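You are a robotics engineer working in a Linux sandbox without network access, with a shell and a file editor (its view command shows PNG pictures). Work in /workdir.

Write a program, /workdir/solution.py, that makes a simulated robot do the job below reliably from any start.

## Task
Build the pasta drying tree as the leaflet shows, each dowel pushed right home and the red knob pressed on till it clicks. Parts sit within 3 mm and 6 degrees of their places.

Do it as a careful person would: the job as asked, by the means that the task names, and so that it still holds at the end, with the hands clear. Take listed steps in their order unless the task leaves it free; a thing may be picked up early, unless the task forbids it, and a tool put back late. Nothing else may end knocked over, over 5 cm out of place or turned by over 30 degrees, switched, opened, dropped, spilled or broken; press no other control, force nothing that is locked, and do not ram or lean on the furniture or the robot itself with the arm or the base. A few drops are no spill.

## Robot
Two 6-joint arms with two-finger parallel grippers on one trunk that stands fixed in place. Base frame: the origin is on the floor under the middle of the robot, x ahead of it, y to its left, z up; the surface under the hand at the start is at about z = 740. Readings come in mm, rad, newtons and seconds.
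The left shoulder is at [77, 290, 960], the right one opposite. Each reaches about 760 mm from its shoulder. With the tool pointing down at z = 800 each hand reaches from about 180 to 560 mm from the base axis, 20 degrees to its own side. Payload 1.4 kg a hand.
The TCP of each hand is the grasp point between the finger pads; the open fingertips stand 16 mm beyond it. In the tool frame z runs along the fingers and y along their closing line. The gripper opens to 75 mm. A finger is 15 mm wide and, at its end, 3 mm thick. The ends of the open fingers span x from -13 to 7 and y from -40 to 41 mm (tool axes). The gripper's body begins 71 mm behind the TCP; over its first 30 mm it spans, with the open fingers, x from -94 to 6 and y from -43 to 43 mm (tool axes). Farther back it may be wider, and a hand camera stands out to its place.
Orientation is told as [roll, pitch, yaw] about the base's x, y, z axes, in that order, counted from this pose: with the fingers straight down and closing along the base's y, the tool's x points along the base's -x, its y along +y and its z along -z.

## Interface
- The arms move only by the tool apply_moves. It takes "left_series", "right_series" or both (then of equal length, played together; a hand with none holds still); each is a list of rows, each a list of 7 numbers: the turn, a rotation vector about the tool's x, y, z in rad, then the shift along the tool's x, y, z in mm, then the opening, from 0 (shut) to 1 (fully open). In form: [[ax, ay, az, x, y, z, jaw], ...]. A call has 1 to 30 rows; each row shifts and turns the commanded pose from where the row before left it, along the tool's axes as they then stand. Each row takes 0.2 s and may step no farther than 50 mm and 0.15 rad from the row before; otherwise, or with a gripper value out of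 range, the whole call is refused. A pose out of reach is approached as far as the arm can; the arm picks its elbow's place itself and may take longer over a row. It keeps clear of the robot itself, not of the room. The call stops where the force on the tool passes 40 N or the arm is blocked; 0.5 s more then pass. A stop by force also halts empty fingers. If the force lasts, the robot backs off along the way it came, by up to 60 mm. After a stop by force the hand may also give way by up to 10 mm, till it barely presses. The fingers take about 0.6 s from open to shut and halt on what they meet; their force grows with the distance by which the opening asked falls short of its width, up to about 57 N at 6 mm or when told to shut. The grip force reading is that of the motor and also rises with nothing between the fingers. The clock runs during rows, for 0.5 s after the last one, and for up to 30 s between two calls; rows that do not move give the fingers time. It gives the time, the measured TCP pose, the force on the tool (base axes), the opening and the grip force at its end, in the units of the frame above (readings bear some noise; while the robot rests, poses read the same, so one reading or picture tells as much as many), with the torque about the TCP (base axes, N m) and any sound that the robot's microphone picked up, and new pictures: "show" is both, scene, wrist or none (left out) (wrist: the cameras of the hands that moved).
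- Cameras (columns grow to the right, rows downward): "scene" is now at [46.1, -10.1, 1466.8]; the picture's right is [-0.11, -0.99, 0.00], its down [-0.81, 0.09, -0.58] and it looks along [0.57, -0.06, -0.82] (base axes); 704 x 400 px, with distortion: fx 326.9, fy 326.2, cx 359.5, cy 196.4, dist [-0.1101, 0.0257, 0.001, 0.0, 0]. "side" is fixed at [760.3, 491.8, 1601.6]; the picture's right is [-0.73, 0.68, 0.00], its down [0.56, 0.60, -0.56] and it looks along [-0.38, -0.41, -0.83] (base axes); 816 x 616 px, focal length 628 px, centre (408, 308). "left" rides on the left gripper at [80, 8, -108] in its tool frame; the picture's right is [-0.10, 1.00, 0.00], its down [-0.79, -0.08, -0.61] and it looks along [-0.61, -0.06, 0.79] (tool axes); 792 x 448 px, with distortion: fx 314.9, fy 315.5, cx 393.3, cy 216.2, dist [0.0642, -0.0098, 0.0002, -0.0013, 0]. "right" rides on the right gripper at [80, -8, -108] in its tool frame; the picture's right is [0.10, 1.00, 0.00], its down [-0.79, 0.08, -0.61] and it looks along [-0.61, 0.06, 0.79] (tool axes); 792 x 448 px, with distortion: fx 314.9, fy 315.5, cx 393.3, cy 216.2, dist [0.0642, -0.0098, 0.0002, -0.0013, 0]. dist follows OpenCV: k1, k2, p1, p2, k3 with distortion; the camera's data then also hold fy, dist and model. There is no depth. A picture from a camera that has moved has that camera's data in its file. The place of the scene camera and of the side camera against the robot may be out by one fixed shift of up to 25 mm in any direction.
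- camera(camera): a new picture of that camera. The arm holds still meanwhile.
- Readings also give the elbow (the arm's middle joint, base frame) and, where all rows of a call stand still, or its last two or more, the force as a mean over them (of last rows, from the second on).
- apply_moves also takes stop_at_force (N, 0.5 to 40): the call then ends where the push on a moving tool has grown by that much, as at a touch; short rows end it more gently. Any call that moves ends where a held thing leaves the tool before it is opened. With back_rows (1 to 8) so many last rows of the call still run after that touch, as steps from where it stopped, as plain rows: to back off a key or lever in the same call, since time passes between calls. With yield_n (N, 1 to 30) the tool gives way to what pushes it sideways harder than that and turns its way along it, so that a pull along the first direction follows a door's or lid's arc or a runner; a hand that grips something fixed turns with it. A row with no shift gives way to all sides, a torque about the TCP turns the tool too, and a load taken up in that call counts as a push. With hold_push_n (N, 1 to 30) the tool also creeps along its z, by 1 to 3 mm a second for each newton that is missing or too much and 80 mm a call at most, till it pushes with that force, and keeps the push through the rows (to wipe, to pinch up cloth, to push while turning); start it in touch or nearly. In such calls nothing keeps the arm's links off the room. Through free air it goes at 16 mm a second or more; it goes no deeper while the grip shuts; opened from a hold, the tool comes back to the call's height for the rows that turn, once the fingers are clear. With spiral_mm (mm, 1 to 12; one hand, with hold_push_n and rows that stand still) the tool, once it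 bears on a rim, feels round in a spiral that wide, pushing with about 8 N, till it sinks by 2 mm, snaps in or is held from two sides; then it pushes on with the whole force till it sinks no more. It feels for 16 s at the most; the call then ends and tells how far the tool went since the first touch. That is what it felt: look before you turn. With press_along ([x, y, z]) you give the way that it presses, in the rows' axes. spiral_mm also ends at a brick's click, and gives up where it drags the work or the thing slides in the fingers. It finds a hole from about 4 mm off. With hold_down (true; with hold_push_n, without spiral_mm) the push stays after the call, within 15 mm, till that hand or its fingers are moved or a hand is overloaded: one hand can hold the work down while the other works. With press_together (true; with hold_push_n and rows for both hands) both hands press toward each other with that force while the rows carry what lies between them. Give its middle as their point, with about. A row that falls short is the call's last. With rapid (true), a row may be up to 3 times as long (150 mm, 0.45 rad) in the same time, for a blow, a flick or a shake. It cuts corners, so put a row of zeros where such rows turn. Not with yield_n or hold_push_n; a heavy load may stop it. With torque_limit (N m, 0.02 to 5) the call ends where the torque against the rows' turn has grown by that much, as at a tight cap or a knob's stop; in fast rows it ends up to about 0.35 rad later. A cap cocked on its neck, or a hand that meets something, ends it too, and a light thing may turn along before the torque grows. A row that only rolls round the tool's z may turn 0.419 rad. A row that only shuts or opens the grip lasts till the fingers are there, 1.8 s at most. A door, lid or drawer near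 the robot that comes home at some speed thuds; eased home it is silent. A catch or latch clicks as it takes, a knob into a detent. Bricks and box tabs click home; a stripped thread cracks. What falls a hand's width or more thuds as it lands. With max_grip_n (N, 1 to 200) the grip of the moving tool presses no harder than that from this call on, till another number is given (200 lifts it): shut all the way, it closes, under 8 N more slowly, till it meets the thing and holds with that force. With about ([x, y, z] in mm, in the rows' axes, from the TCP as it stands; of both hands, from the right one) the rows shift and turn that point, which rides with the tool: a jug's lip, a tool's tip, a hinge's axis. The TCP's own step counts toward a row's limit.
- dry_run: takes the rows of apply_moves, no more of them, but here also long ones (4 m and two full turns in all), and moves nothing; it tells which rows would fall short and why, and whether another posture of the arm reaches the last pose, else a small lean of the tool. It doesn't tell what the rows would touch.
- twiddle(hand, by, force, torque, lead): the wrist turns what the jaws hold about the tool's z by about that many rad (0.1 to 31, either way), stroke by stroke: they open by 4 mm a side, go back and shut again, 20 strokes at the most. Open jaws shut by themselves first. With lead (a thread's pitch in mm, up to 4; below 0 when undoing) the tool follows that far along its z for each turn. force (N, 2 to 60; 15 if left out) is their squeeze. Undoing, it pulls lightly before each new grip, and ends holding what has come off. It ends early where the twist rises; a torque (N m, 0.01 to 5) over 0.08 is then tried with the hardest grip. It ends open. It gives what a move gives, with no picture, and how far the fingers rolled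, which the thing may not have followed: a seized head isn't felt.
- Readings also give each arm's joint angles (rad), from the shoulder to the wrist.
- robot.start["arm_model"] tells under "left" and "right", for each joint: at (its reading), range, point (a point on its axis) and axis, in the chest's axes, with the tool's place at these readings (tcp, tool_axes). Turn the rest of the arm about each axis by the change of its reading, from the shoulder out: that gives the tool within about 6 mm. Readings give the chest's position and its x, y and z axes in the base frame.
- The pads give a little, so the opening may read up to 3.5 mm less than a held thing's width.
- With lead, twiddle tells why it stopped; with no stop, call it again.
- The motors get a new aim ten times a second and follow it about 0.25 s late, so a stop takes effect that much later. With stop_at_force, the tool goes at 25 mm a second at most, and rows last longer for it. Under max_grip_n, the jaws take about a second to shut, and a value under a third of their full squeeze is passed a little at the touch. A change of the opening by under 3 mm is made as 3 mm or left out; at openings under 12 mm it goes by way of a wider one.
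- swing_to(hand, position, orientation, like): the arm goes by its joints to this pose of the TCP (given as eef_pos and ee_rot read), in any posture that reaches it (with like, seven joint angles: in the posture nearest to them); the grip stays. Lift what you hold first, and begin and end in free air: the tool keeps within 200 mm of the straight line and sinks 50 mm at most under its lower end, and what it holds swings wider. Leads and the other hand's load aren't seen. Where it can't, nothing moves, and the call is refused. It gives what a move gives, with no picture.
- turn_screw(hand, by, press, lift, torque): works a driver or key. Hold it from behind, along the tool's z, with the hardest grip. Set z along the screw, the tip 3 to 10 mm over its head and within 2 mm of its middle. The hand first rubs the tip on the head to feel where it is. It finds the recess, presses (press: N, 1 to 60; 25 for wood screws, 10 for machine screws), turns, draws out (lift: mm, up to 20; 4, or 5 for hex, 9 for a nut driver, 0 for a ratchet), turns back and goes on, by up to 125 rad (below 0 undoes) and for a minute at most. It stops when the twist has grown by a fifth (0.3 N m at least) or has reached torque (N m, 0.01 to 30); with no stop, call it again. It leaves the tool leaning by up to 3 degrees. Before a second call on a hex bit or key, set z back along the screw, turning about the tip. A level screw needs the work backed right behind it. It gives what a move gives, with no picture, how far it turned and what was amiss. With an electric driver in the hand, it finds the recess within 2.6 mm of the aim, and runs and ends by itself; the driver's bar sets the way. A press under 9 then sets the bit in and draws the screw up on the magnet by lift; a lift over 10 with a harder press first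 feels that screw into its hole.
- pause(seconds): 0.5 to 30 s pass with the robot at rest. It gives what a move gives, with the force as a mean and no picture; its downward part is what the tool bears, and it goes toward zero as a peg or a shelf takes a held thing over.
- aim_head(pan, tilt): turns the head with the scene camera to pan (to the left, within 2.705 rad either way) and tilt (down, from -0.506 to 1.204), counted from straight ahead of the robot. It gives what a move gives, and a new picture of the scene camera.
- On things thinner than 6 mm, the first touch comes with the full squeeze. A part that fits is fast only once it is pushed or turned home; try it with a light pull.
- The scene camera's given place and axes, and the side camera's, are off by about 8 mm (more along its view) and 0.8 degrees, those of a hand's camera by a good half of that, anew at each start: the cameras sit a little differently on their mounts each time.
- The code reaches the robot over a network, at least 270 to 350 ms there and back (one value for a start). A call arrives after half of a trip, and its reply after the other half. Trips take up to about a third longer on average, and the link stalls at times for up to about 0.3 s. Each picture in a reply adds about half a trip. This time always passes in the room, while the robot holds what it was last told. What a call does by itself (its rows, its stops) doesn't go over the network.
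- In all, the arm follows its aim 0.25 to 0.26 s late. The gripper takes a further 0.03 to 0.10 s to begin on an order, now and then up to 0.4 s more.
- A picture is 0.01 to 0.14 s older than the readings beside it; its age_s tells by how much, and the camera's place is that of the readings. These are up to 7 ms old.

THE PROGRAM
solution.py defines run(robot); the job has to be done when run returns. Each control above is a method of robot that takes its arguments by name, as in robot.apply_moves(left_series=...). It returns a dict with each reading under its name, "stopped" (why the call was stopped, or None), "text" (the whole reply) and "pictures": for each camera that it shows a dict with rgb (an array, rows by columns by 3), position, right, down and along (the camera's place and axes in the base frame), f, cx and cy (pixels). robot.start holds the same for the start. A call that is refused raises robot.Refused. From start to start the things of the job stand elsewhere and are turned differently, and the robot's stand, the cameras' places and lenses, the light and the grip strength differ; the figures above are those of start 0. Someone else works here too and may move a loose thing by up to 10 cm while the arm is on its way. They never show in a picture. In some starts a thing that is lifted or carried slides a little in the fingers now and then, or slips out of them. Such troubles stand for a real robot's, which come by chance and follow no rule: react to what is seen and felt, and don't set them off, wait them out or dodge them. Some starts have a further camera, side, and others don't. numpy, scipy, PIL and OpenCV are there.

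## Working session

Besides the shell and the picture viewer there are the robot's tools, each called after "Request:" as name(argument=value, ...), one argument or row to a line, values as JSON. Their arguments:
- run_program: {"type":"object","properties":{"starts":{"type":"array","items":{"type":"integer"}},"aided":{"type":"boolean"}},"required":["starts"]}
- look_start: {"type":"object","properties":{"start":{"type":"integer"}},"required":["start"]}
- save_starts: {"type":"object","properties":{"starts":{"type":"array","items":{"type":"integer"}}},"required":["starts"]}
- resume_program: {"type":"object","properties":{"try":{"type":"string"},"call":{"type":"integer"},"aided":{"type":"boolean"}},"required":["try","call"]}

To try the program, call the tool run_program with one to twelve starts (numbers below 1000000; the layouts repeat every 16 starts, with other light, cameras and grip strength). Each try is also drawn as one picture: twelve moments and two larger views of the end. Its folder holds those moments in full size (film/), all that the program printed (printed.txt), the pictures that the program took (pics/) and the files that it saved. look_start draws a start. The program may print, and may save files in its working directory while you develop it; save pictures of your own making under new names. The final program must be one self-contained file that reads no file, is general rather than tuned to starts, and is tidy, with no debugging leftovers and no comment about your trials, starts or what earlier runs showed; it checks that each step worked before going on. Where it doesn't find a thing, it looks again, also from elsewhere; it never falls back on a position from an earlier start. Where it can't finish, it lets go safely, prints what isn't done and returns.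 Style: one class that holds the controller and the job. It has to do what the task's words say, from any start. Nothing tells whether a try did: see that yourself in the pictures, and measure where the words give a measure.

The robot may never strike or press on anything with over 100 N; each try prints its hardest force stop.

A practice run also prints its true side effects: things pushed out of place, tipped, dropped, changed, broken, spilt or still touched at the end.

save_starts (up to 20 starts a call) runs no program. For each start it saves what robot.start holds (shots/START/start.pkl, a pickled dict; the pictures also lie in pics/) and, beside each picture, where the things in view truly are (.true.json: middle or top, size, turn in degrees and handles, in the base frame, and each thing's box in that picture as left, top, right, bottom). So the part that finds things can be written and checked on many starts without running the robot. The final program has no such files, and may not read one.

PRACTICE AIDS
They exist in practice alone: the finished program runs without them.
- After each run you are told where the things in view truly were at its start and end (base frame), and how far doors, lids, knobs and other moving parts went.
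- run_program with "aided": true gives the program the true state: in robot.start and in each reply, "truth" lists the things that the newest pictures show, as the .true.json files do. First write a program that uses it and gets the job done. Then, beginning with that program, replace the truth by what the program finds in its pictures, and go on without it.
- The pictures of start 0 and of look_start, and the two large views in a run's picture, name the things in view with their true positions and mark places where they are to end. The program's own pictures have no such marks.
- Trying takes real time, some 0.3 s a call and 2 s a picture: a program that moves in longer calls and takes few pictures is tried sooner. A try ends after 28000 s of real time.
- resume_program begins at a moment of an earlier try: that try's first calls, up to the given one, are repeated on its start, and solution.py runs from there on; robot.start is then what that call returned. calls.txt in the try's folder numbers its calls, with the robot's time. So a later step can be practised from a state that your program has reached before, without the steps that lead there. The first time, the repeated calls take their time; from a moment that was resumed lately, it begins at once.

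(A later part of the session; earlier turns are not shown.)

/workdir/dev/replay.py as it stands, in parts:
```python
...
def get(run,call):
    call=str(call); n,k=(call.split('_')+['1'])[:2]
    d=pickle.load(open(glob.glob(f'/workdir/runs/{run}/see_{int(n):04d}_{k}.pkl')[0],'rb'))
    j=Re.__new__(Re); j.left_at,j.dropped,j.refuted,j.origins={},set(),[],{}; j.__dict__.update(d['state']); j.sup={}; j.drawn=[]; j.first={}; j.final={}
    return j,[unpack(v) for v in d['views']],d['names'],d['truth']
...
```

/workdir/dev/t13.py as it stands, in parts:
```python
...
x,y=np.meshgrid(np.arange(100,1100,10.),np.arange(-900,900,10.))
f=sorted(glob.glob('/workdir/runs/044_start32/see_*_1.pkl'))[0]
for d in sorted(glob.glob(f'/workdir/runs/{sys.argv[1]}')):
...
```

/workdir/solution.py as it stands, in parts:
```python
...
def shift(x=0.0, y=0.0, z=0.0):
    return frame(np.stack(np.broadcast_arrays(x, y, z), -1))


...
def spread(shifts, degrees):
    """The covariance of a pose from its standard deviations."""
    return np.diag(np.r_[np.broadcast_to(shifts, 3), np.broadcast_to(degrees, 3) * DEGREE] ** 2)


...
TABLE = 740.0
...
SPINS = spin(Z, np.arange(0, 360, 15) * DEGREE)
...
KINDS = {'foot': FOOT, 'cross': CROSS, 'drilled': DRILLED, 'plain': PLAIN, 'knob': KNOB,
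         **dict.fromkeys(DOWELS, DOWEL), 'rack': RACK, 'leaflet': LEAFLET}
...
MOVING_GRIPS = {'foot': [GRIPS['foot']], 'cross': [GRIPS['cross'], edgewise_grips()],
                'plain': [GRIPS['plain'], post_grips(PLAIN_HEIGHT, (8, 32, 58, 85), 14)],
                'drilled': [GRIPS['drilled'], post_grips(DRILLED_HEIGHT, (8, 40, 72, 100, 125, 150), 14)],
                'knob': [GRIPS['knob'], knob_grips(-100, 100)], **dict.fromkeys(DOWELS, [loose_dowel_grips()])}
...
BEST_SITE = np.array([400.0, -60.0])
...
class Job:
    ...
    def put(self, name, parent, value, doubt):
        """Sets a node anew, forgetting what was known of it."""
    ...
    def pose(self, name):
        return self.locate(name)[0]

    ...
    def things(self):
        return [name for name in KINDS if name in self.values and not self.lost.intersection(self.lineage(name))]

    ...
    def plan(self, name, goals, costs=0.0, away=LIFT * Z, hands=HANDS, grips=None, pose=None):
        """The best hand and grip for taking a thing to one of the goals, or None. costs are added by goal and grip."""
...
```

View /tmp/m.png

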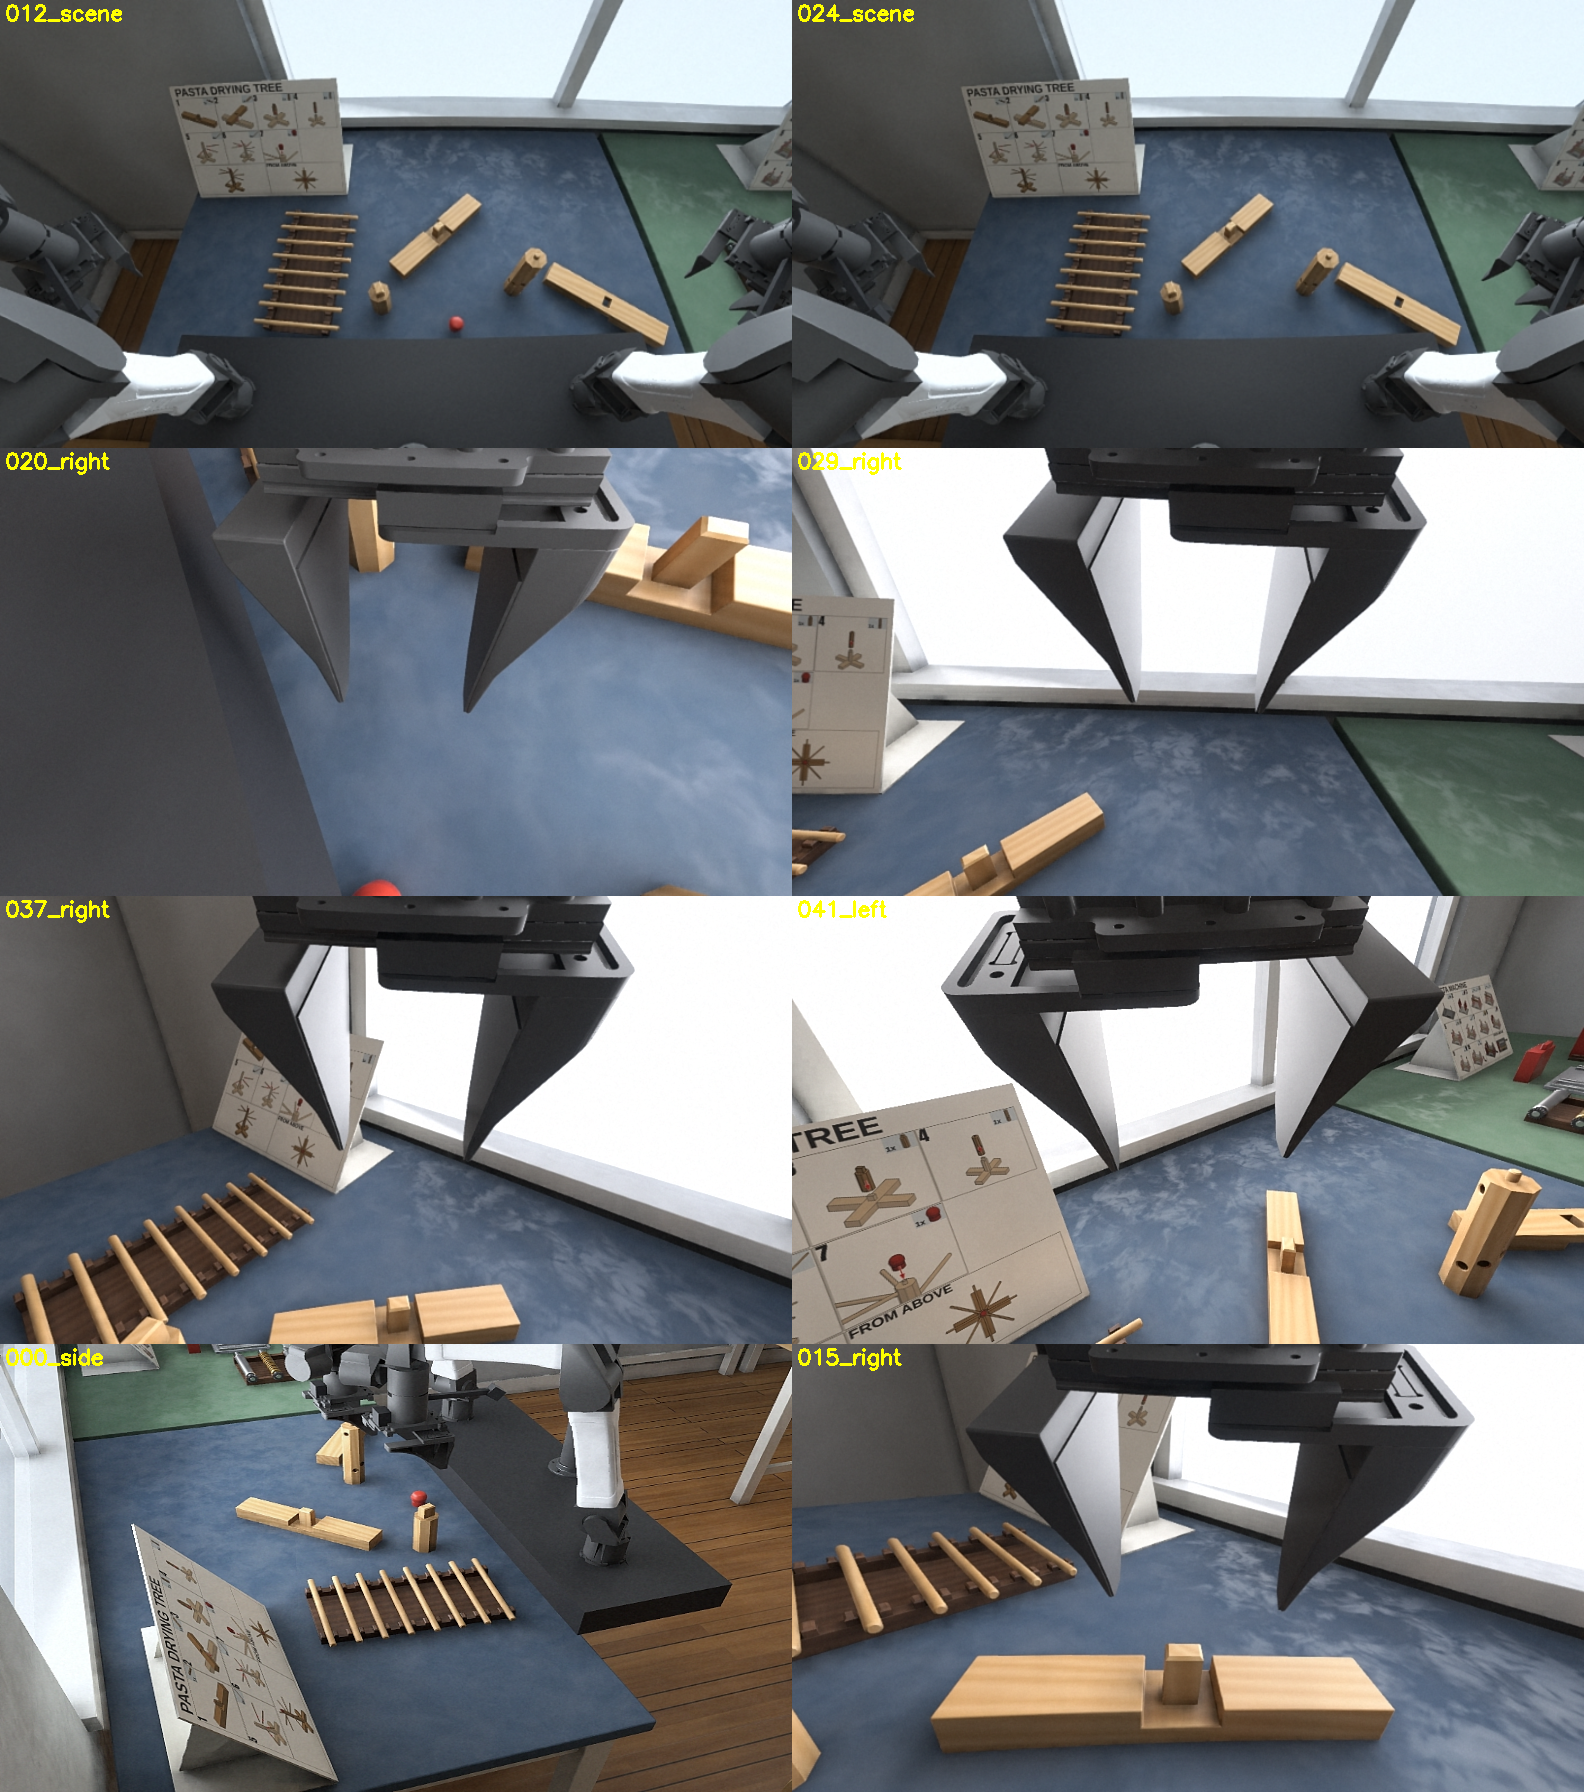

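```bash
cd /workdir/dev; cat src/20_robot* src/30_shapes*
```

```text
# ---------------------------------------------------------------------------------------------- the robot

HANDS = ('left', 'right')
OTHER = {'left': 'right', 'right': 'left'}
SHOULDER = {'left': np.array([60.0, 300.0, 960.0]), 'right': np.array([60.0, -300.0, 960.0])}
HIP, UPPER_ARM, FOREARM, CRANK, WRIST = 20.0, 264.0, 252.3, 0.2402, 74.0
WRIST_TO_TCP = np.array([44.0, 0.0, 166.3])
JOINT_LOW = np.array([-2.3, -1.45, 0.5, -1.5, -1.3, -2.0])
JOINT_HIGH = np.array([2.3, 2.0, 2.9, 1.5, 1.3, 2.0])
JOINT_STIFFNESS = np.array([80.0, 80.0, 80.0, 10.0, 10.0, 10.0]) * 1000   # N mm per rad
JOINT_FRICTION = np.array([2.5, 3.5, 3.5, 3.0, 3.0, 3.0]) / 1000          # rad by which a joint trails its aim
JOINT_LEVER = np.array([450.0, 450.0, 350.0, 250.0, 200.0, 150.0])        # mm of travel per rad, roughly
FULL_GAP = 75.0
ARM_GUARD = 26.0                                                          # the robot keeps its arms this far apart
PARK = {'left': shift(200, 480, 1000) @ hand_down(0.2, 0.9), 'right': shift(200, -480, 1000) @ hand_down(0.2, -0.9)}
ROBOT_PLATE = (shift(-38, 0, 845), np.array([200.0, 430.0, 35.0]))
ARM_FOOT = np.array([62.0, 62.0, 60.0])
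ROBOT_MAST = (shift(-20, 0, 1200), np.array([70.0, 70.0, 340.0]))

# The left finger in the tool frame, with y counted from the pad: cross sections, and the edges that its camera sees.
FINGER_SECTIONS = ([(6.3, -0.9, 17), (6.3, 2.3, 17), (-3, -0.6, 17), (-3, 2.3, 17)],
                   [(6.3, 0.9, -13), (6.3, 7.5, -13), (-30, 0.8, -13), (-30, 7.5, -13)],
                   [(6.4, 3.7, -62), (6.4, 24, -52), (6.4, 24, -62), (-75, 3.7, -62), (-75, 24, -62)])
FINGER_EDGES = (((6.3, -0.69, 13.8), (6.38, 2.81, -45.3)), ((-6.2, -0.37, 12.6), (-36.8, 1.23, -20.9)),
                ((6.1, 2.86, 13.1), (6.19, 7.0, -10.1)), ((6.22, 8.32, -14.9), (6.53, 22.8, -50.0)))
# Balls (x, y, z, radius) that fill one finger, and the rest of the hand with its camera.
FINGER_BALLS = np.array([(2, 1, 12.5, 4.5), (-1, 2, 3, 8), (-3, 4, -12, 10), (-20, 4, -13, 9), (-7, 8, -33, 14),
                         (-35, 8, -35, 14), (-10, 12, -52, 16), (-40, 12, -54, 16)], float)
HAND_BALLS = np.array([(x, y, -86, 27) for x in (-70, -44, -18) for y in (-32, 0, 32)]
                      + [(-44, 0, -128, 38), (-44, 0, -166, 42), (82, 0, -115, 25), (35, 0, -118, 22)], float)
# Balls that fill the upper arm, the forearm and the wrist with its motor, each in the frame of its link.
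LINK_BALLS = (np.array([(0, 0, 106, 45), (0, 0, 185, 45)], float),
              np.array([(0, 0, 0, 55), (0, 0, 63, 48), (0, 0, 126, 42), (0, 0, 189, 40)], float),
              np.array([(0, 0, 0, 45), (-62, 0, 48, 36), (-62, 0, 74, 38)], float))


def arm_at(hand, joints):
    """The tool's pose, and a point on and the direction of each joint's axis, for one or many postures."""
    swing, shoulder, elbow, nod, wag, roll = np.moveaxis(joints, -1, 0)
    links = [frame(SHOULDER[hand]) @ spin(Z, swing)]
    links.append(links[-1] @ shift(x=HIP) @ spin(Y, shoulder))
    links.append(links[-1] @ shift(z=UPPER_ARM) @ spin(Y, elbow - CRANK))
    links.append(links[-1] @ shift(z=FOREARM) @ spin(Y, nod + CRANK))
    links.append(links[-1] @ shift(z=WRIST) @ spin(X, wag))
    links.append(links[-1] @ spin(Z, roll))
    return Box(tool=links[-1] @ frame(WRIST_TO_TCP), links=links, points=np.stack([link[..., :3, 3] for link in links], -2),
               axes=np.stack([link[..., :3, k] for link, k in zip(links, (2, 1, 1, 1, 0, 2))], -2))


def joints_at(hand, tool):
    """The elbow-up posture for one or many tool poses; a pose beyond reach gives a stretched elbow."""
    wrist = carry(tool, -WRIST_TO_TCP) - SHOULDER[hand]
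    swing = heading(wrist)
    axes = spin(Z, -swing) @ tool
    pitch = np.arctan2(axes[..., 0, 2], axes[..., 2, 2]) % (2 * np.pi)
    out = length(wrist[..., :2]) - HIP - WRIST * np.sin(pitch)
    up = wrist[..., 2] - WRIST * np.cos(pitch)
    bend = np.arccos(np.clip((out ** 2 + up ** 2 - UPPER_ARM ** 2 - FOREARM ** 2) / (2 * UPPER_ARM * FOREARM), -1, 1))
    shoulder = np.arctan2(out, up) - np.arctan2(FOREARM * np.sin(bend), UPPER_ARM + FOREARM * np.cos(bend))
    return np.stack([swing, shoulder, bend + CRANK, pitch - shoulder - bend - CRANK,
                     -np.arcsin(np.clip(axes[..., 1, 2], -1, 1)), np.arctan2(axes[..., 1, 0], axes[..., 1, 1])], -1)


def leeway(joints):
    """The least distance of any joint from its limit; below 0 the posture is out of reach."""
    return np.minimum(joints - JOINT_LOW, JOINT_HIGH - joints).min(-1)


def strain(joints):
    """A cost that prefers postures with a straight wrist and room to spare."""
    return 0.6 * joints[..., 4] ** 2 + 0.25 * joints[..., 5] ** 2 + 12 * np.clip(0.2 - leeway(joints), 0, None)


def place_balls(pose, balls):
    centres = carry(pose, balls[:, :3])
    return np.concatenate([centres, np.broadcast_to(balls[:, 3:], centres.shape[:-1] + (1,))], -1)


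def finger_balls(gap):
    return np.vstack([(FINGER_BALLS + (0, gap / 2, 0, 0)) * (1, side, 1, 1) for side in (-1, 1)])


def hand_balls(tool, gap):
    return place_balls(tool, np.vstack([finger_balls(gap), HAND_BALLS]))


def link_balls(arm):
    return np.concatenate([place_balls(link, balls) for link, balls in zip(arm.links[1:], LINK_BALLS)], -2)


def gap_to_box(balls, pose, half):
    beyond = np.abs((balls[..., :3] - pose[:3, 3]) @ pose[:3, :3]) - half
    return (length(np.maximum(beyond, 0)) + np.minimum(beyond.max(-1), 0) - balls[..., 3]).min(-1)


def gap_to_balls(balls, others):
    square = (balls[..., :3] ** 2).sum(-1)[..., None] + (others[:, :3] ** 2).sum(-1) - 2 * balls[..., :3] @ others[:, :3].T
    return (np.sqrt(np.maximum(square, 0)) - balls[..., 3:] - others[:, 3]).min((-1, -2))


# ---------------------------------------------------------------------------------------------- the parts

def slab(x0, x1, y0, y1, z0, z1):
    return np.column_stack(mesh((x0, x1), (y0, y1), (z0, z1))).astype(float)


def tenon(z0, z1):
    return np.vstack([slab(-12, 12, -8, 8, z0, z1 - 2), slab(-10, 10, -6, 6, z1, z1)])


def lathe(profile, sides):
    angles = (np.arange(sides) + 0.5) * 2 * np.pi / sides
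    return np.vstack([np.c_[r * np.cos(angles), r * np.sin(angles), np.full(sides, z)] for r, z in profile])


def octagon(height):
    radius = 20 / np.cos(np.pi / 8)
    return lathe([(radius, 0), (radius, height)], 8)


def planes_of(corners):
    return np.unique(np.round(ConvexHull(corners).equations, 5), axis=0)


def within(solids, points, margin=0.0):
    inside = [(points @ planes[:, :3].T + planes[:, 3]).max(1) < margin for planes in solids]
    return np.any([np.zeros(len(points), bool)] + inside, 0)


def edge_rows(corners, step):
    """Samples along the edges of a convex piece: point, tangent, and the normals of the two faces."""
    corners = np.unique(np.round(corners, 6), axis=0)
    hull, rows = ConvexHull(corners), []
    for face, neighbours in enumerate(hull.neighbors):
        for corner, other in enumerate(neighbours):
            first, second = hull.equations[[face, other], :3]
            if other > face and first @ second < 0.9999:
                a, b = corners[np.delete(hull.simplices[face], corner)]
                count = max(1, round(length(b - a) / step))
                rows += [(a + (b - a) * (k + 0.5) / count, unit(b - a), first, second) for k in range(count)]
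    return np.array(rows)


def mark_rows(points, tangents, normal):
    """Samples of a line that is drawn on a face."""
    return np.stack(np.broadcast_arrays(points, unit(tangents), normal, normal), 1)


def shape(pieces, step=3.0, marks=()):
    """A body of convex pieces: its solids, and samples of all edges but the seams between the pieces."""
    solids, kept = [planes_of(piece) for piece in pieces], list(marks)
    for k, piece in enumerate(pieces):
        rows, others = edge_rows(piece, step), solids[:k] + solids[k + 1:]
        keep = ~within(others, rows[:, 0] + 0.02 * (rows[:, 2] + rows[:, 3]))
        for near, far in ((2, 3), (3, 2)):
            normal = rows[:, near].copy()
            onward = rows[:, 0] + 0.05 * unit(rows[:, far] - normal * np.sum(normal * rows[:, far], 1, keepdims=True))
            below, above = within(others, onward - 0.02 * normal), within(others, onward + 0.02 * normal)
            keep &= above | ~below
            rows[below & above, far] = normal[below & above]
        kept.append(rows[keep])
    points, tangents, first, second = np.swapaxes(np.concatenate(kept), 0, 1)
    bend = np.sum(first * second, 1)
    return Box(solids=solids, points=points, tangents=tangents, first=first, second=second,
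               smooth=(bend > 0.8) & (bend < 0.9999), sunk=1.7 * within(solids, points + 0.1 * unit(first + second)))


def kind(label, pieces, bulk, step=3.0, marks=(), pits=(), twins=frame()[None], tracked=True, lean=0.0):
    """A kind of thing.

    bulk: boxes round it, the main one first. pits: the mouths of its dark holes. twins: turns that leave it as it is.
    """
    boxes = [(frame((corners.max(0) + corners.min(0)) / 2), np.ptp(corners, axis=0) / 2) for corners in bulk]
    balls = []
    for pose, half in boxes:
        radius = half.min()
        places = mesh(*[np.linspace(radius - h, h - radius, int(np.ceil(min(h / radius, 12)))) for h in half])
        balls += [(*centre, radius) for centre in np.column_stack(places) + pose[:3, 3]]
    boxes = [(spin(Y, lean) @ pose, half) for pose, half in boxes]
    pieces = [carry(spin(Y, lean), piece) for piece in pieces]
    return Box(label=label, fine=shape(pieces, step, marks), rough=shape(bulk[:1], max(step, boxes[0][1].max() / 7)),
               boxes=boxes, balls=np.array(balls), middle=boxes[0][0][:3, 3], pits=pits, twins=twins, tracked=tracked,
               pitch=np.clip(np.median(boxes[0][1]) / 3, 4, 12))


def end_for_end(thing):
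    return frame(thing.middle) @ spin(X, np.pi) @ frame(-thing.middle)


def rim_of(mouth):
    """The dark rim of a countersunk hole."""
    angles = np.arange(16) * np.pi / 8
    ring = np.c_[np.cos(angles), np.sin(angles), 0 * angles] @ mouth[:3, :3].T
    return mark_rows(carry(mouth, -Z) + 5.3 * ring, np.cross(mouth[:3, 2], ring), mouth[:3, 2])


def gripper_solids(gap):
    pieces = [slab(62, 102, -20, 20, -140, -90), slab(-80, -8, -36, 36, -210, -120), slab(-94, 6.4, -50, 50, -120, -61)]
    for side in (-1, 1):
        pieces += [(np.array(a + b) + (0, gap / 2, 0)) * (1, side, 1) for a, b in zip(FINGER_SECTIONS, FINGER_SECTIONS[1:])]
    return [planes_of(piece) for piece in pieces]


def finger_marks(gap):
    rows = []
    for side in (-1, 1):
        for ends in FINGER_EDGES:
            a, b = (np.array(ends) + (0, gap / 2, 0)) * (1, side, 1)
            rows.append(mark_rows(np.linspace(a, b, 16), b - a, X))
    return shape([], marks=rows)


# Each part has its origin at the middle of the end that goes on first, and is pushed home against its z.
TABLE = 740.0
BAR_HEIGHT, PLAIN_HEIGHT, DRILLED_HEIGHT, KNOB_CENTRE = 30.0, 95.0, 165.0, 21.5
DOWEL_LENGTH, HOLE_DEPTH, RACK_HEIGHT = 190.0, 30.0, 21.0
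NOTCHES = 5.0   # how far a dowel that lies askew may sink into the rails of its rest
FLIP = spin(Z, np.pi)
SPINS = spin(Z, np.arange(0, 360, 15) * DEGREE)
LAID = spin(Y, np.pi / 2) @ spin(Z, np.pi)   # takes z to x, and x up
MOUTHS = np.array([spin(Z, (k - 2) * np.pi / 4) @ shift(20, 0, 45 + 15 * k) @ LAID for k in range(8)])
MORTISE = spin(X, np.pi)
DOWEL_SEATS = MOUTHS @ shift(z=-HOLE_DEPTH)
KNOB_PROFILE = [(15.5 * np.cos(a), KNOB_CENTRE + 15.5 * np.sin(a)) for a in np.arange(-45, 90, 15) * DEGREE]

FOOT = kind('foot bar', [slab(-140, -25.3, -25, 25, 0, 30), slab(25.3, 140, -25, 25, 0, 30),
                         slab(-25.3, 25.3, -25, 25, 0, 15), tenon(15, 56)],
            [slab(-140, 140, -25, 25, 0, 30), slab(-12, 12, -8, 8, 30, 56)])
CROSS = kind('cross bar', [carry(turn, piece) for turn in (frame(), FLIP) for piece in (
                 slab(-25, 25, 25.4, 140, 0, 30),
                 np.vstack([slab(-25, 25, 8.25, 25.4, 15, 29), slab(-25, 25, 9.25, 25.4, 30, 30)]),
                 np.vstack([slab(12.3, 25, -9.25, 9.25, 15, 29), slab(13.3, 25, -9.25, 9.25, 30, 30)]))],
             [slab(-25, 25, -140, 140, 0, 30)], pits=[shift(z=30)])
PLAIN = kind('plain post', [octagon(PLAIN_HEIGHT), tenon(PLAIN_HEIGHT, 121)],
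             [slab(-19, 19, -19, 19, 0, 102), slab(-12, 12, -8, 8, 102, 121)], 2.0, pits=[MORTISE])
DRILLED = kind('drilled post', [octagon(DRILLED_HEIGHT), lathe([(5, DRILLED_HEIGHT), (5, 176), (4, 177)], 24)],
               [slab(-19, 19, -19, 19, 0, DRILLED_HEIGHT), slab(-5, 5, -5, 5, DRILLED_HEIGHT, 177)], 2.0,
               [rim_of(mouth) for mouth in MOUTHS], [MORTISE, *MOUTHS])
DOWEL = kind('dowel', [lathe([(3.5, 0), (5, 1.5), (5, DOWEL_LENGTH - 1.5), (3.5, DOWEL_LENGTH)], 24)],
             [slab(-4.5, 4.5, -4.5, 4.5, 0, DOWEL_LENGTH)],
             twins=np.vstack([SPINS, shift(z=DOWEL_LENGTH) @ spin(X, np.pi) @ SPINS]))
KNOB = kind('knob', [lathe(KNOB_PROFILE, 32), lathe([(12.5, 0), (12.5, 11)], 32)], [slab(-13, 13, -13, 13, 4, 35)], twins=SPINS)
RACK = kind('dowel rest', [slab(-72, 72, -154, 154, 0, 6)], [slab(-72, 72, -154, 154, 0, 7), slab(-75, -57, -154, 154, 7, 25),
                                                           slab(57, 75, -154, 154, 7, 25)], 20.0, tracked=False)
LEAFLET = kind('leaflet', [slab(0, 4, -220, 220, 0, 310)], [slab(0, 40, -230, 230, 0, 315)], 20.0,
               tracked=False, lean=28 * DEGREE)
LINK_SOLIDS = [[planes_of(box)] for box in 2 * [slab(-50, 50, -50, 50, -40, 300)] + [slab(-92, 40, -38, 38, -40, 108)]]
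PLATE_SOLIDS = [planes_of(slab(-1, 1, -1, 1, -1, 1) * ROBOT_PLATE[1])]
BARS, POSTS = ('foot', 'cross'), ('plain', 'drilled')
DOWELS = [f'dowel {k + 1}' for k in range(8)]
KINDS = {'foot': FOOT, 'cross': CROSS, 'drilled': DRILLED, 'plain': PLAIN, 'knob': KNOB,
         **dict.fromkeys(DOWELS, DOWEL), 'rack': RACK, 'leaflet': LEAFLET}


def stance(pose, turns, *alike, propped=False):
    """A way to rest: the turns (degrees) at which it is looked for, and the flips that leave the silhouette alike."""
    return Box(pose=pose, turns=np.arange(*turns) * DEGREE, alike=np.array([frame(), *alike]), propped=propped)


def on_edge(roll):
    """The cross bar, rolled about its length."""
    return shift(z=25 * np.sin(roll)) @ spin(Y, roll)


TOPPLED = shift(z=20) @ LAID
ROLLED = shift(z=12.4) @ spin(Y, -8.4 * DEGREE) @ LAID   # the knob on its side
FLAT, STANDING = stance(frame(), (0, 180, 4)), stance(frame(), (0, 90, 30))
ON_RACK = stance(shift(z=RACK_HEIGHT) @ LAID, (0, 180, 3))
# The ways in which each part is looked for, the usual one first.
STANCES = {'foot': [FLAT], 'knob': [STANDING],
           'cross': [FLAT, *(stance(on_edge(roll * DEGREE), (0, 360, 4), propped=True) for roll in (30, 60)),
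                     stance(on_edge(np.pi / 2), (0, 180, 4), end_for_end(CROSS))],
           **{name: [STANDING, stance(TOPPLED, (0, 180, 4), end_for_end(KINDS[name]))] for name in POSTS}}
STAND_OFF, LIFT = 55.0, 40.0


def gaps_to_things(balls, layout):
    """How far sets of balls keep from each box round the things of a layout."""
    return [gap_to_box(balls, pose @ centre, half) for name, pose in layout.items() for centre, half in KINDS[name].boxes]


def grips(points, pitches, yaws, widths, costs, base=frame(), weak=False, slack=24):
    """Poses of the hand on a part: the pads at each point, the hand tipped and turned by so many degrees."""
    poses = base @ frame(points) @ hand_down(pitches * DEGREE, yaws * DEGREE) @ shift(z=-5)
    return Box(poses=poses, widths=widths + 0 * costs, weak=weak + 0 * costs, costs=costs + 3.0 * weak,
               opening=min(FULL_GAP, np.max(widths) + slack))


def foot_grips():
    pitches, yaws = mesh(np.arange(-26, 56, 8), np.arange(0, 360, 90))
    return grips((0, 0, 46), pitches, yaws, np.where(yaws % 180, 24, 16), (pitches / 45) ** 2 + 0.2 * (yaws % 180 > 0))


def cross_grips():
    places, pitches, yaws = mesh((-115, -85, -60, -46, 46, 60, 85, 115), np.arange(-30, 51, 10), (90, 270))
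    return grips(np.c_[0 * places, places, 0 * places + 18], pitches, yaws, 50, (places / 55) ** 2 + (pitches / 45) ** 2)


def edgewise_grips():
    """On the cross bar's top and bottom, from one side."""
    sides, places, pitches, yaws = mesh((-1, 1), (-60, -40, 40, 60), np.arange(-30, 51, 10), (90, 270))
    turned = shift(z=15) @ spin(Y, sides * np.pi / 2)
    return grips(np.c_[0 * places, places, 0 * places + 14], pitches, yaws, 30, (places / 55) ** 2 + (pitches / 45) ** 2, turned)


def post_grips(height, depths=(16, 32, 48, 72), slack=24):
    """From above near the top; from the side, as for a post that lies, near the middle."""
    depths, pitches, yaws = mesh(depths, (-128, -108, -88, -72, *range(-32, 66, 8), 88), np.arange(0, 360, 45))
    costs = np.minimum(((pitches - 15) / 40) ** 2, 4) + np.abs(depths - np.where(np.abs(pitches) > 44, height / 2, 32)) / 60
    return grips(np.outer(height - depths, Z), pitches, yaws, 40, costs, slack=slack)


def knob_grips(lowest, highest):
    """Round the ball; with the fingers less far over it where the table is in their way."""
    pitches, backs = mesh(np.arange(lowest, highest + 1, 5), (0, 4))
    points = KNOB_CENTRE * Z - backs[:, None] * hand_down(pitches * DEGREE)[:, :3, 2]
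    return grips(points, pitches, 0, 31, ((pitches - 20) / 40) ** 2 + 0.5 * backs)


def dowel_grips():
    places, heights, pitches = mesh((115, 125, 135, 175), (2, 9), np.arange(10, 51, 5))
    costs = ((pitches - 50) / 40) ** 2 + ((places - 135) / 40) ** 2 + 1.0 * (heights > 2)
    return grips(np.c_[places, 0 * places, heights], pitches, 180, 10, costs, inverse(LAID), (heights > 2) | (pitches < 20))


def loose_dowel_grips():
    """Anywhere along a dowel, best at its middle."""
    places, heights, pitches = mesh((20, 55, 95, 135, 170), (2, 6, 9), np.arange(-30, 46, 15))
    costs = ((pitches - 10) / 40) ** 2 + ((places - 95) / 60) ** 2 + heights / 5
    return grips(np.c_[places, 0 * places, heights], pitches, 180, 10, costs, inverse(LAID), slack=16)


def steadying_grips(holes):
    """Grips on the drilled post level with one of these holes, from behind it and to one side."""
    holes, rises, pitches = mesh(holes, (0, 8), np.arange(36, 69, 8))
    costs = ((pitches - 68) / 30) ** 2 + 0.3 * (rises == 0)
    return grips(np.outer(MOUTHS[holes, 2, 3] + rises, Z), pitches, heading(MOUTHS[holes, :3, 2]) / DEGREE - 45, 40, costs)


GRIPS = {'foot': foot_grips(), 'cross': cross_grips(), 'plain': post_grips(PLAIN_HEIGHT), 'drilled': post_grips(DRILLED_HEIGHT),
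         'knob': knob_grips(-40, 60), **dict.fromkeys(DOWELS, dowel_grips())}
# The grips that serve to move a part aside, also one that has fallen: the sets are tried in turn.
MOVING_GRIPS = {'foot': [GRIPS['foot']], 'cross': [GRIPS['cross'], edgewise_grips()],
                'plain': [GRIPS['plain'], post_grips(PLAIN_HEIGHT, (8, 32, 58, 85), 14)],
                'drilled': [GRIPS['drilled'], post_grips(DRILLED_HEIGHT, (8, 40, 72, 100, 125, 150), 14)],
                'knob': [GRIPS['knob'], knob_grips(-100, 100)], **dict.fromkeys(DOWELS, [loose_dowel_grips()])}

# How the parts join: on what, in which of these seats, how deep, how close and how much too high to aim,
# the least force of the last push, and how much they wobble afterwards.
HALF_TURNS = np.array([frame(), FLIP])
JOINS = {'cross': Box(base='foot', seats=HALF_TURNS, depth=41.0, play=1.2, high=0.0, firm=8.0, wobble=0.3),
         'plain': Box(base='foot', seats=shift(z=BAR_HEIGHT) @ HALF_TURNS, depth=26.0, play=1.1, high=0.0, firm=8.0, wobble=1.0),
         'drilled': Box(base='plain', seats=shift(z=PLAIN_HEIGHT) @ HALF_TURNS, depth=26.0, play=1.1, high=0.0, firm=8.0, wobble=1.0),
         'knob': Box(base='drilled', seats=shift(z=DRILLED_HEIGHT) @ SPINS, depth=12.0, play=0.8, high=0.0, firm=8.0, wobble=0.3)}
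DOWEL_JOINS = [Box(base='drilled', seats=seat @ SPINS, depth=HOLE_DEPTH, play=0.9, high=0.6, firm=19.0, wobble=0.4)
               for seat in DOWEL_SEATS]
```

```bash
cd /workdir/dev; cat src/10_geometry*; sed -n '/def support/,/def find_turn/p' src/50_filter* src/55_survey*; cat rs.sh build.sh off.py fk.sh
```

```text
"""Builds the pasta drying tree with two soft arms.

One Kalman filter holds the places of the parts together with the errors of the arms and cameras, and is
fed with the edges that the cameras see. Lengths are in mm, angles in rad, poses are 4 x 4 matrices.
"""

import re
from functools import partial
from types import SimpleNamespace as Box

import cv2
import numpy as np
from scipy.spatial import ConvexHull
from scipy.spatial.transform import Rotation

# ---------------------------------------------------------------------------------------------- poses

X, Y, Z = np.eye(3)
DEGREE = np.pi / 180


def length(vectors):
    return np.linalg.norm(vectors, axis=-1)


def unit(vectors):
    return vectors / np.maximum(length(vectors), 1e-12)[..., None]


def frame(at=(0, 0, 0), axes=np.eye(3)):
    """A pose, or a stack of poses, from its origin and its axes (as columns)."""
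    pose = np.zeros(np.broadcast_shapes(np.shape(at)[:-1], np.shape(axes)[:-2]) + (4, 4))
    pose[..., :3, :3], pose[..., :3, 3], pose[..., 3, 3] = axes, at, 1
    return pose


def shift(x=0.0, y=0.0, z=0.0):
    return frame(np.stack(np.broadcast_arrays(x, y, z), -1))


def spin(axis, angle):
    vectors = np.multiply.outer(angle, axis)
    return frame(axes=Rotation.from_rotvec(vectors.reshape(-1, 3)).as_matrix().reshape(vectors.shape + (3,)))


def twist(six):
    return frame(six[:3], cv2.Rodrigues(np.array(six[3:], float))[0])


def twist_of(pose):
    return np.r_[pose[:3, 3], Rotation.from_matrix(pose[:3, :3]).as_rotvec()]


def inverse(pose):
    back = np.swapaxes(pose[..., :3, :3], -1, -2)
    return frame(-(back @ pose[..., :3, 3:])[..., 0], back)


def carry(pose, points):
    moved = np.atleast_2d(points) @ np.swapaxes(pose[..., :3, :3], -1, -2) + pose[..., None, :3, 3]
    return moved[..., 0, :] if np.ndim(points) == 1 else moved


def adjoint(pose):
    """Turns a small motion along a pose's own axes into one along its parent's."""
    axes = pose[:3, :3]
    return np.block([[axes, np.cross(pose[:3, 3], axes.T).T], [np.zeros((3, 3)), axes]])


def glide(start, end, shares):
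    """Poses on the straight way between two poses."""
    step = twist_of(inverse(start) @ end)
    return np.array([start @ twist(step * share) for share in shares])


def stands(pose):
    return pose[2, 2] > 0.7


def heading(vector):
    return np.arctan2(vector[..., 1], vector[..., 0])


def wrapped(angle, period=2 * np.pi):
    return (angle + period / 2) % period - period / 2


def mesh(*ranges):
    """All combinations of the given values, one flat array for each."""
    return [values.ravel() for values in np.meshgrid(*ranges, indexing='ij')]


def spread(shifts, degrees):
    """The covariance of a pose from its standard deviations."""
    return np.diag(np.r_[np.broadcast_to(shifts, 3), np.broadcast_to(degrees, 3) * DEGREE] ** 2)


def level_spread(pose, shifts, degrees):
    """The covariance of a pose from its standard deviations along and about the base's axes."""
    turn = adjoint(frame(axes=pose[:3, :3].T))
    return turn @ spread(shifts, degrees) @ turn.T


def hand_down(pitch=0.0, yaw=0.0):
    """The hand's attitude with the fingers down, then tipped forward by pitch and turned by yaw."""
    return spin(Z, yaw) @ spin(Y, np.pi - np.asarray(pitch))


    def support(self, name, sights):
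        """The share of a thing's edges that was found, for that way of moving it in which the share is least."""
        middle, found, expected, count = self.pose(name) @ frame(KINDS[name].middle), 0, 0, 25
        for sight in sights:
            slopes = sight.slopes @ adjoint(inverse(self.pose(sight.view.camera)) @ middle) / sight.line.scale[:, None]
            glare = sample(sight.view.image, sight.line.pixels[None])[0].min(-1) > 240
            weights = sight.density * sight.say * np.where(glare, 0.2, 1)
            hits = np.any((sight.errors < np.clip(2.5 * sight.line.scale, 2, 5)[:, None]) & (sight.clear > 0.15), 1)
            found, expected = found + slopes.T * (weights * hits) @ slopes, expected + slopes.T * weights @ slopes
            count += weights.sum()
        slight = 0.02 * count * np.diag([1, 1, 1, 1600, 1600, 1600])
        return np.linalg.eigvals(np.linalg.solve(expected + slight, found + slight)).real.min()

    def sights(self, views, names):
        return [Box(view=view, name=name, model=KINDS[name].fine) for view in views for name in names
                if in_picture(view, carry(inverse(self.pose(view.camera)) @ self.pose(name), KINDS[name].balls[:, :3]), -40).any()]

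    def judge(self, sights):
        """The support of each thing of which enough shows in these fitted sights."""
        shown = {name: [sight for sight in sights if sight.name == name and len(sight.picks)] for name in KINDS}
        return {name: self.support(name, own) for name, own in shown.items() if sum(sight.density.sum() for sight in own) > 8}

    def see(self, views, names=None):
        """Fits the things to the pictures, leaving out those that are not where they were. Gives their support."""
        sights = self.sights(views, self.parts() if names is None else names)
        before, seen = (self.values, self.covariance), {}
        while sights:
            for in_own_hand in (True, False):
                group = [sight for sight in sights if (sight.name in self.riders(f'{sight.view.camera} hand')) == in_own_hand]
                if group:
                    self.fit(group)
            seen.update(self.judge(sights))
            if all(seen.get(sight.name, 1) > FOUND for sight in sights):
                break
            self.values, self.covariance = before
            sights = [sight for sight in sights if seen.get(sight.name, 0) > FOUND]
        return seen

    def find_mount(self, hand, views):
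        """Finds where a hand's camera sits, from the edges of the open fingers."""
        model, mount = finger_marks(self.gap[hand]), self.bracket[hand]
        moves = np.column_stack(mesh(*[np.arange(-12, 12.1, 1.5)] * 3))
        scores = np.zeros(len(moves))
        for view in views:
            normals, image = trace(view, model, inverse(mount), slice(None)).normals, np.log(view.image + 15)
            for batch in np.array_split(np.arange(len(moves)), 10):
                pixels = project(view, carry(inverse(mount), model.points - moves[batch, None]))
                profile = np.array([sample(image, pixels + step * normals) for step in range(-3, 4)])
                scores[batch] += np.minimum(length(profile[2:] - profile[:-2]).max(0), 0.25).mean(1)
        self.put(hand, f'{hand} hand', frame(moves[np.argmax(scores)]) @ mount, spread(1.5, 0.35))
        self.fit([Box(view=view, name=f'{hand} hand', model=model) for view in views])
        self.loosen(hand, spread(0.3, 0.1))

    def likenesses(self, name):
        """The turns of a part that cannot be told apart from afar: a post's sides and ends, the ways a knob may lie."""
        pose, ball = self.pose(name), shift(z=KNOB_CENTRE)
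        if name == 'knob':
            rolled = spin(Z, np.arange(0, 360, 6) * DEGREE) @ frame(axes=ROLLED[:3, :3])
            return inverse(pose) @ frame((pose @ ball)[:3, 3]) @ np.vstack([frame()[None], rolled]) @ inverse(ball)
        if stands(pose):
            return spin(Z, np.arange(0, 360 if name in POSTS else 1, 4) * DEGREE)
        if name not in POSTS:
            return np.array([frame(), end_for_end(KINDS[name])])
        shifts, rolls = mesh(np.arange(-30, 31, 2), np.arange(0, 360, 45) * DEGREE)
        return np.vstack([flip @ shift(z=shifts) @ spin(Z, rolls) for flip in (frame(), end_for_end(KINDS[name]))])

    def find_turn(self, name, view):
#!/bin/bash
# rs.sh RUN CALL LABEL : build for resuming; without arguments a whole run
cd /workdir/dev; cp ${S:-script_run}.py script.py
[ -n "$1" ] && sed -i "s|^RESUME = None|RESUME = ('$1/state_$(printf %04d $2).pkl', '$3')|" script.py
./build.sh debug
#!/bin/bash
# build.sh [debug]
cd /workdir/dev
cat src/[1-8]*.py > main.py
if [ "$1" = debug ]; then (cat main.py; grep -v '^exec(open' debug.py; cat script.py) > ../solution.py; else cat main.py src/9*.py > ../solution.py; fi
from main import *
import pickle
np.set_printoptions(precision=2,suppress=True,linewidth=200)
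def load(path):
    j=Job.__new__(Job); j.__dict__.update(pickle.load(open('/workdir/runs/'+path,'rb'))); return j
#!/bin/bash
export OMP_NUM_THREADS=1 OPENBLAS_NUM_THREADS=1
echo "$@" | tr ' ' '\n' | xargs -P2 -n1 timeout 280 python3 fake.py | grep -v '^Not done' | sort -n
```

```bash
cd /workdir/dev; ./build.sh; cp solution_v8.py ../solution.py; ls ../runs/044_start32 | head -30; cat fake.py; cat > t14.py <<'E'
from replay import *
fs=sorted(glob.glob('/workdir/runs/044_start32/see_*_1.pkl'))
j,v,n,t=get('044_start32',fs[2][-10:-6]); print(fs[2], j.lost, j.site, j.taken)
for n in j.things(): print(n, j.pose(n)[:3,3])
j.site=BEST_SITE
j.lost|=set(KINDS)-{'knob'}
for x in (140,150,166,180,195,210):
    row=[]
    for y in range(-450,351,50):
        j.put('knob',None,shift(x,y,TABLE),spread(1,1)); s=''
        for k,g in enumerate(MOVING_GRIPS['knob']):
            p=j.plan('knob',shift(300,np.array([-300,-100,100,300]),TABLE)[:,None].__matmul__(SPINS[::3]).reshape(-1,4,4),grips=g)
            s+=p.hand[0] if p else '-'
        row.append(s)
    print(x,' '.join(row))
E
python3 t14.py
```

```text
calls.txt
film
film.png
notes.txt
pics
printed.txt
see_0010_1.pkl
see_0010_10.pkl
see_0010_11.pkl
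see_0010_12.pkl
see_0010_13.pkl
see_0010_14.pkl
see_0010_2.pkl
see_0010_3.pkl
see_0010_4.pkl
see_0010_5.pkl
see_0010_6.pkl
see_0010_7.pkl
see_0010_8.pkl
see_0010_9.pkl
see_0013_1.pkl
see_0016_1.pkl
see_0018_1.pkl
see_0026_1.pkl
see_0028_1.pkl
see_0034_1.pkl
see_0037_1.pkl
see_0038_1.pkl
see_0043_1.pkl
see_0047_1.pkl
"""planning-only simulation with perfect knowledge"""
import sys,time,traceback
from off import *
from lay import truth
TRUE = {'pegged foot bar': 'foot', 'cross bar': 'cross', 'plain post': 'plain', 'drilled post': 'drilled', 'top knob': 'knob','dowel rest':'rack'}
class Fake(Job):
    def __init__(s,n,seed=None):
        start=pickle.load(open(f'/workdir/shots/{n}/start.pkl','rb'))
        super().__init__(Box(start=start)); s.n=n; s.log=[]; s.rng=np.random.default_rng(seed or 0); s.seed=seed
        k=0; T=truth(n)
        for t in T:
            name=TRUE.get(t['name']); P=shift(*t['centre'][:2],TABLE)@spin(Z,t['yaw']*DEGREE)
            if t['name']=='dowel': name=DOWELS[k]; k+=1; P=P@shift(-95,0,21)@LAID
            if name: s.put(name,None,P,spread(1,1)); s.lost.discard(name)
        x0=min(t['centre'][0] for t in T)-60; s.table=ConvexHull([(x0,-600),(x0,600),(x0+700,600),(x0+700,-600)]).equations
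        R=s.pose('rack'); s.put('leaflet',None,shift(R[0,3]+215,R[1,3]-30,TABLE),spread(1,1)); s.lost.discard('leaflet')
        if seed:
            for h in HANDS: s.values[h+' arm']=s.rng.normal(0,1.5*DEGREE,6)
    def scene_view(s,start):
        v=view_of('scene',start['pictures']['scene']); s.values['neck']=v.given; return v
    def get_ready(s):
        for h in HANDS: s.park(h)
    def send(s,ways,**o):
        for h,w in ways.items():
            s.aim[h]=w[-1]; s.joints[h]=w[-1]-s.trim[h]
            s.gap[h]=s.jaw[h] if h not in s.taken or s.jaw[h]>0 else s.taken[h].plan.width-1
        return {'text':''}
    def nudge(s,h,p,t=0): s.slide(h,p)
    def confirm(s,*a): pass
    def loosen(s,*a): pass
    def pin(s,*a): pass
    def is_home(s,*a): return True
    def ground(s,name,pose): s.uproot(name,None); s.values[name]=pose
    def survey(s): pass
    def glance(s): pass
    def follow(s,*a): return []
    def inspect(s,name): s.unchecked.discard(name)
    def watch(s,*a,**k):
        ok=super().watch(*a,**k)
        if not ok: s.log.append('NOWATCH')
        return ok
    def enter(s,hand,name,join): s.slide(hand,s.holding(hand,s.pose(join.base)@s.seats[name]@shift(z=join.depth-4)))
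    def feel(s,*a): return 0
    def press(s,hand,name,join):
        s.slide(hand,s.holding(hand,s.pose(join.base)@s.seats[name])); s.joints[hand]=s.posture(hand,s.holding(hand,s.pose(join.base)@s.seats[name])); s.hang(name,join.base); return 10
    def take_hold(s,name,plan):
        g=plan.grip; 
        if name in DOWELS: d=f'p{np.degrees(np.arcsin(-g[2,2])):.0f}@{g[2,3]:.0f}'
        else: d=f'p{np.degrees(np.arccos(-g[2,2])):.0f}'
        s.log.append(f'{name.replace("dowel ","d")}:{plan.hand[0]}{d}c{plan.cost:.1f}' if not (name=='drilled' and s.parents[name]) else f'T{d}')
        super().take_hold(name,plan)
    def tow(s,name):
        P=s.pose(name); s.log.append('TOW '+name); super().tow(name); s.lost.discard(name)
        s.values[name]=shift(-25,0,0)@P@spin(Z,0.6*(1 if max(HANDS,key=lambda h:s.pose(h+' hand')[0,3])=='left' else -1))
    def attempt(s,label,step):
        try: step(); return True
        except RuntimeError as e:
            s.log.append(f'FAIL {label}: {e}'); s.tb=traceback.format_exc(); return False
if __name__=='__main__':
    for n in map(int,sys.argv[1:]):
        t=time.time(); j=Fake(n%16,n//16); 
        try: j.run()
        except Exception: j.log.append(traceback.format_exc()[-100:].replace('\n',' '))
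        print(n,j.site,f'{time.time()-t:.0f}s',' '.join(j.log),flush=True)
/workdir/runs/044_start32/see_0016_1.pkl set() [400. -60.] {}
foot [359.49  -5.08 740.01]
cross [528.76 -17.02 739.96]
drilled [ 448.85 -241.73  740.  ]
plain [ 383.45 -398.9   740.  ]
knob [ 308.75 -442.56  740.  ]
dowel 1 [567.04 242.49 761.02]
dowel 2 [529.19 230.64 761.02]
dowel 3 [490.48 219.02 761.01]
dowel 4 [452.13 207.94 761.02]
dowel 5 [298.18 160.9  760.99]
dowel 6 [336.59 172.38 760.98]
dowel 7 [375.21 184.03 761.  ]
dowel 8 [413.81 195.92 761.  ]
rack [405.22 292.39 740.  ]
leaflet [676.11 175.72 740.  ]
140 rr rr rr rr rr rr rr rr rr rr rr ll ll ll ll ll ll
150 rr rr rr rr rr rr rr rr rr rr ll ll ll ll ll ll ll
166 rr rr rr rr rr rr rr rr rr rr ll ll ll ll ll ll ll
180 rr rr rr rr rr rr rr rr rr rr ll ll ll ll ll ll ll
195 rr rr rr rr rr rr rr rr rr rr ll ll ll ll ll ll ll
210 rr rr rr rr rr rr rr rr rr rr ll ll ll ll ll ll ll
```

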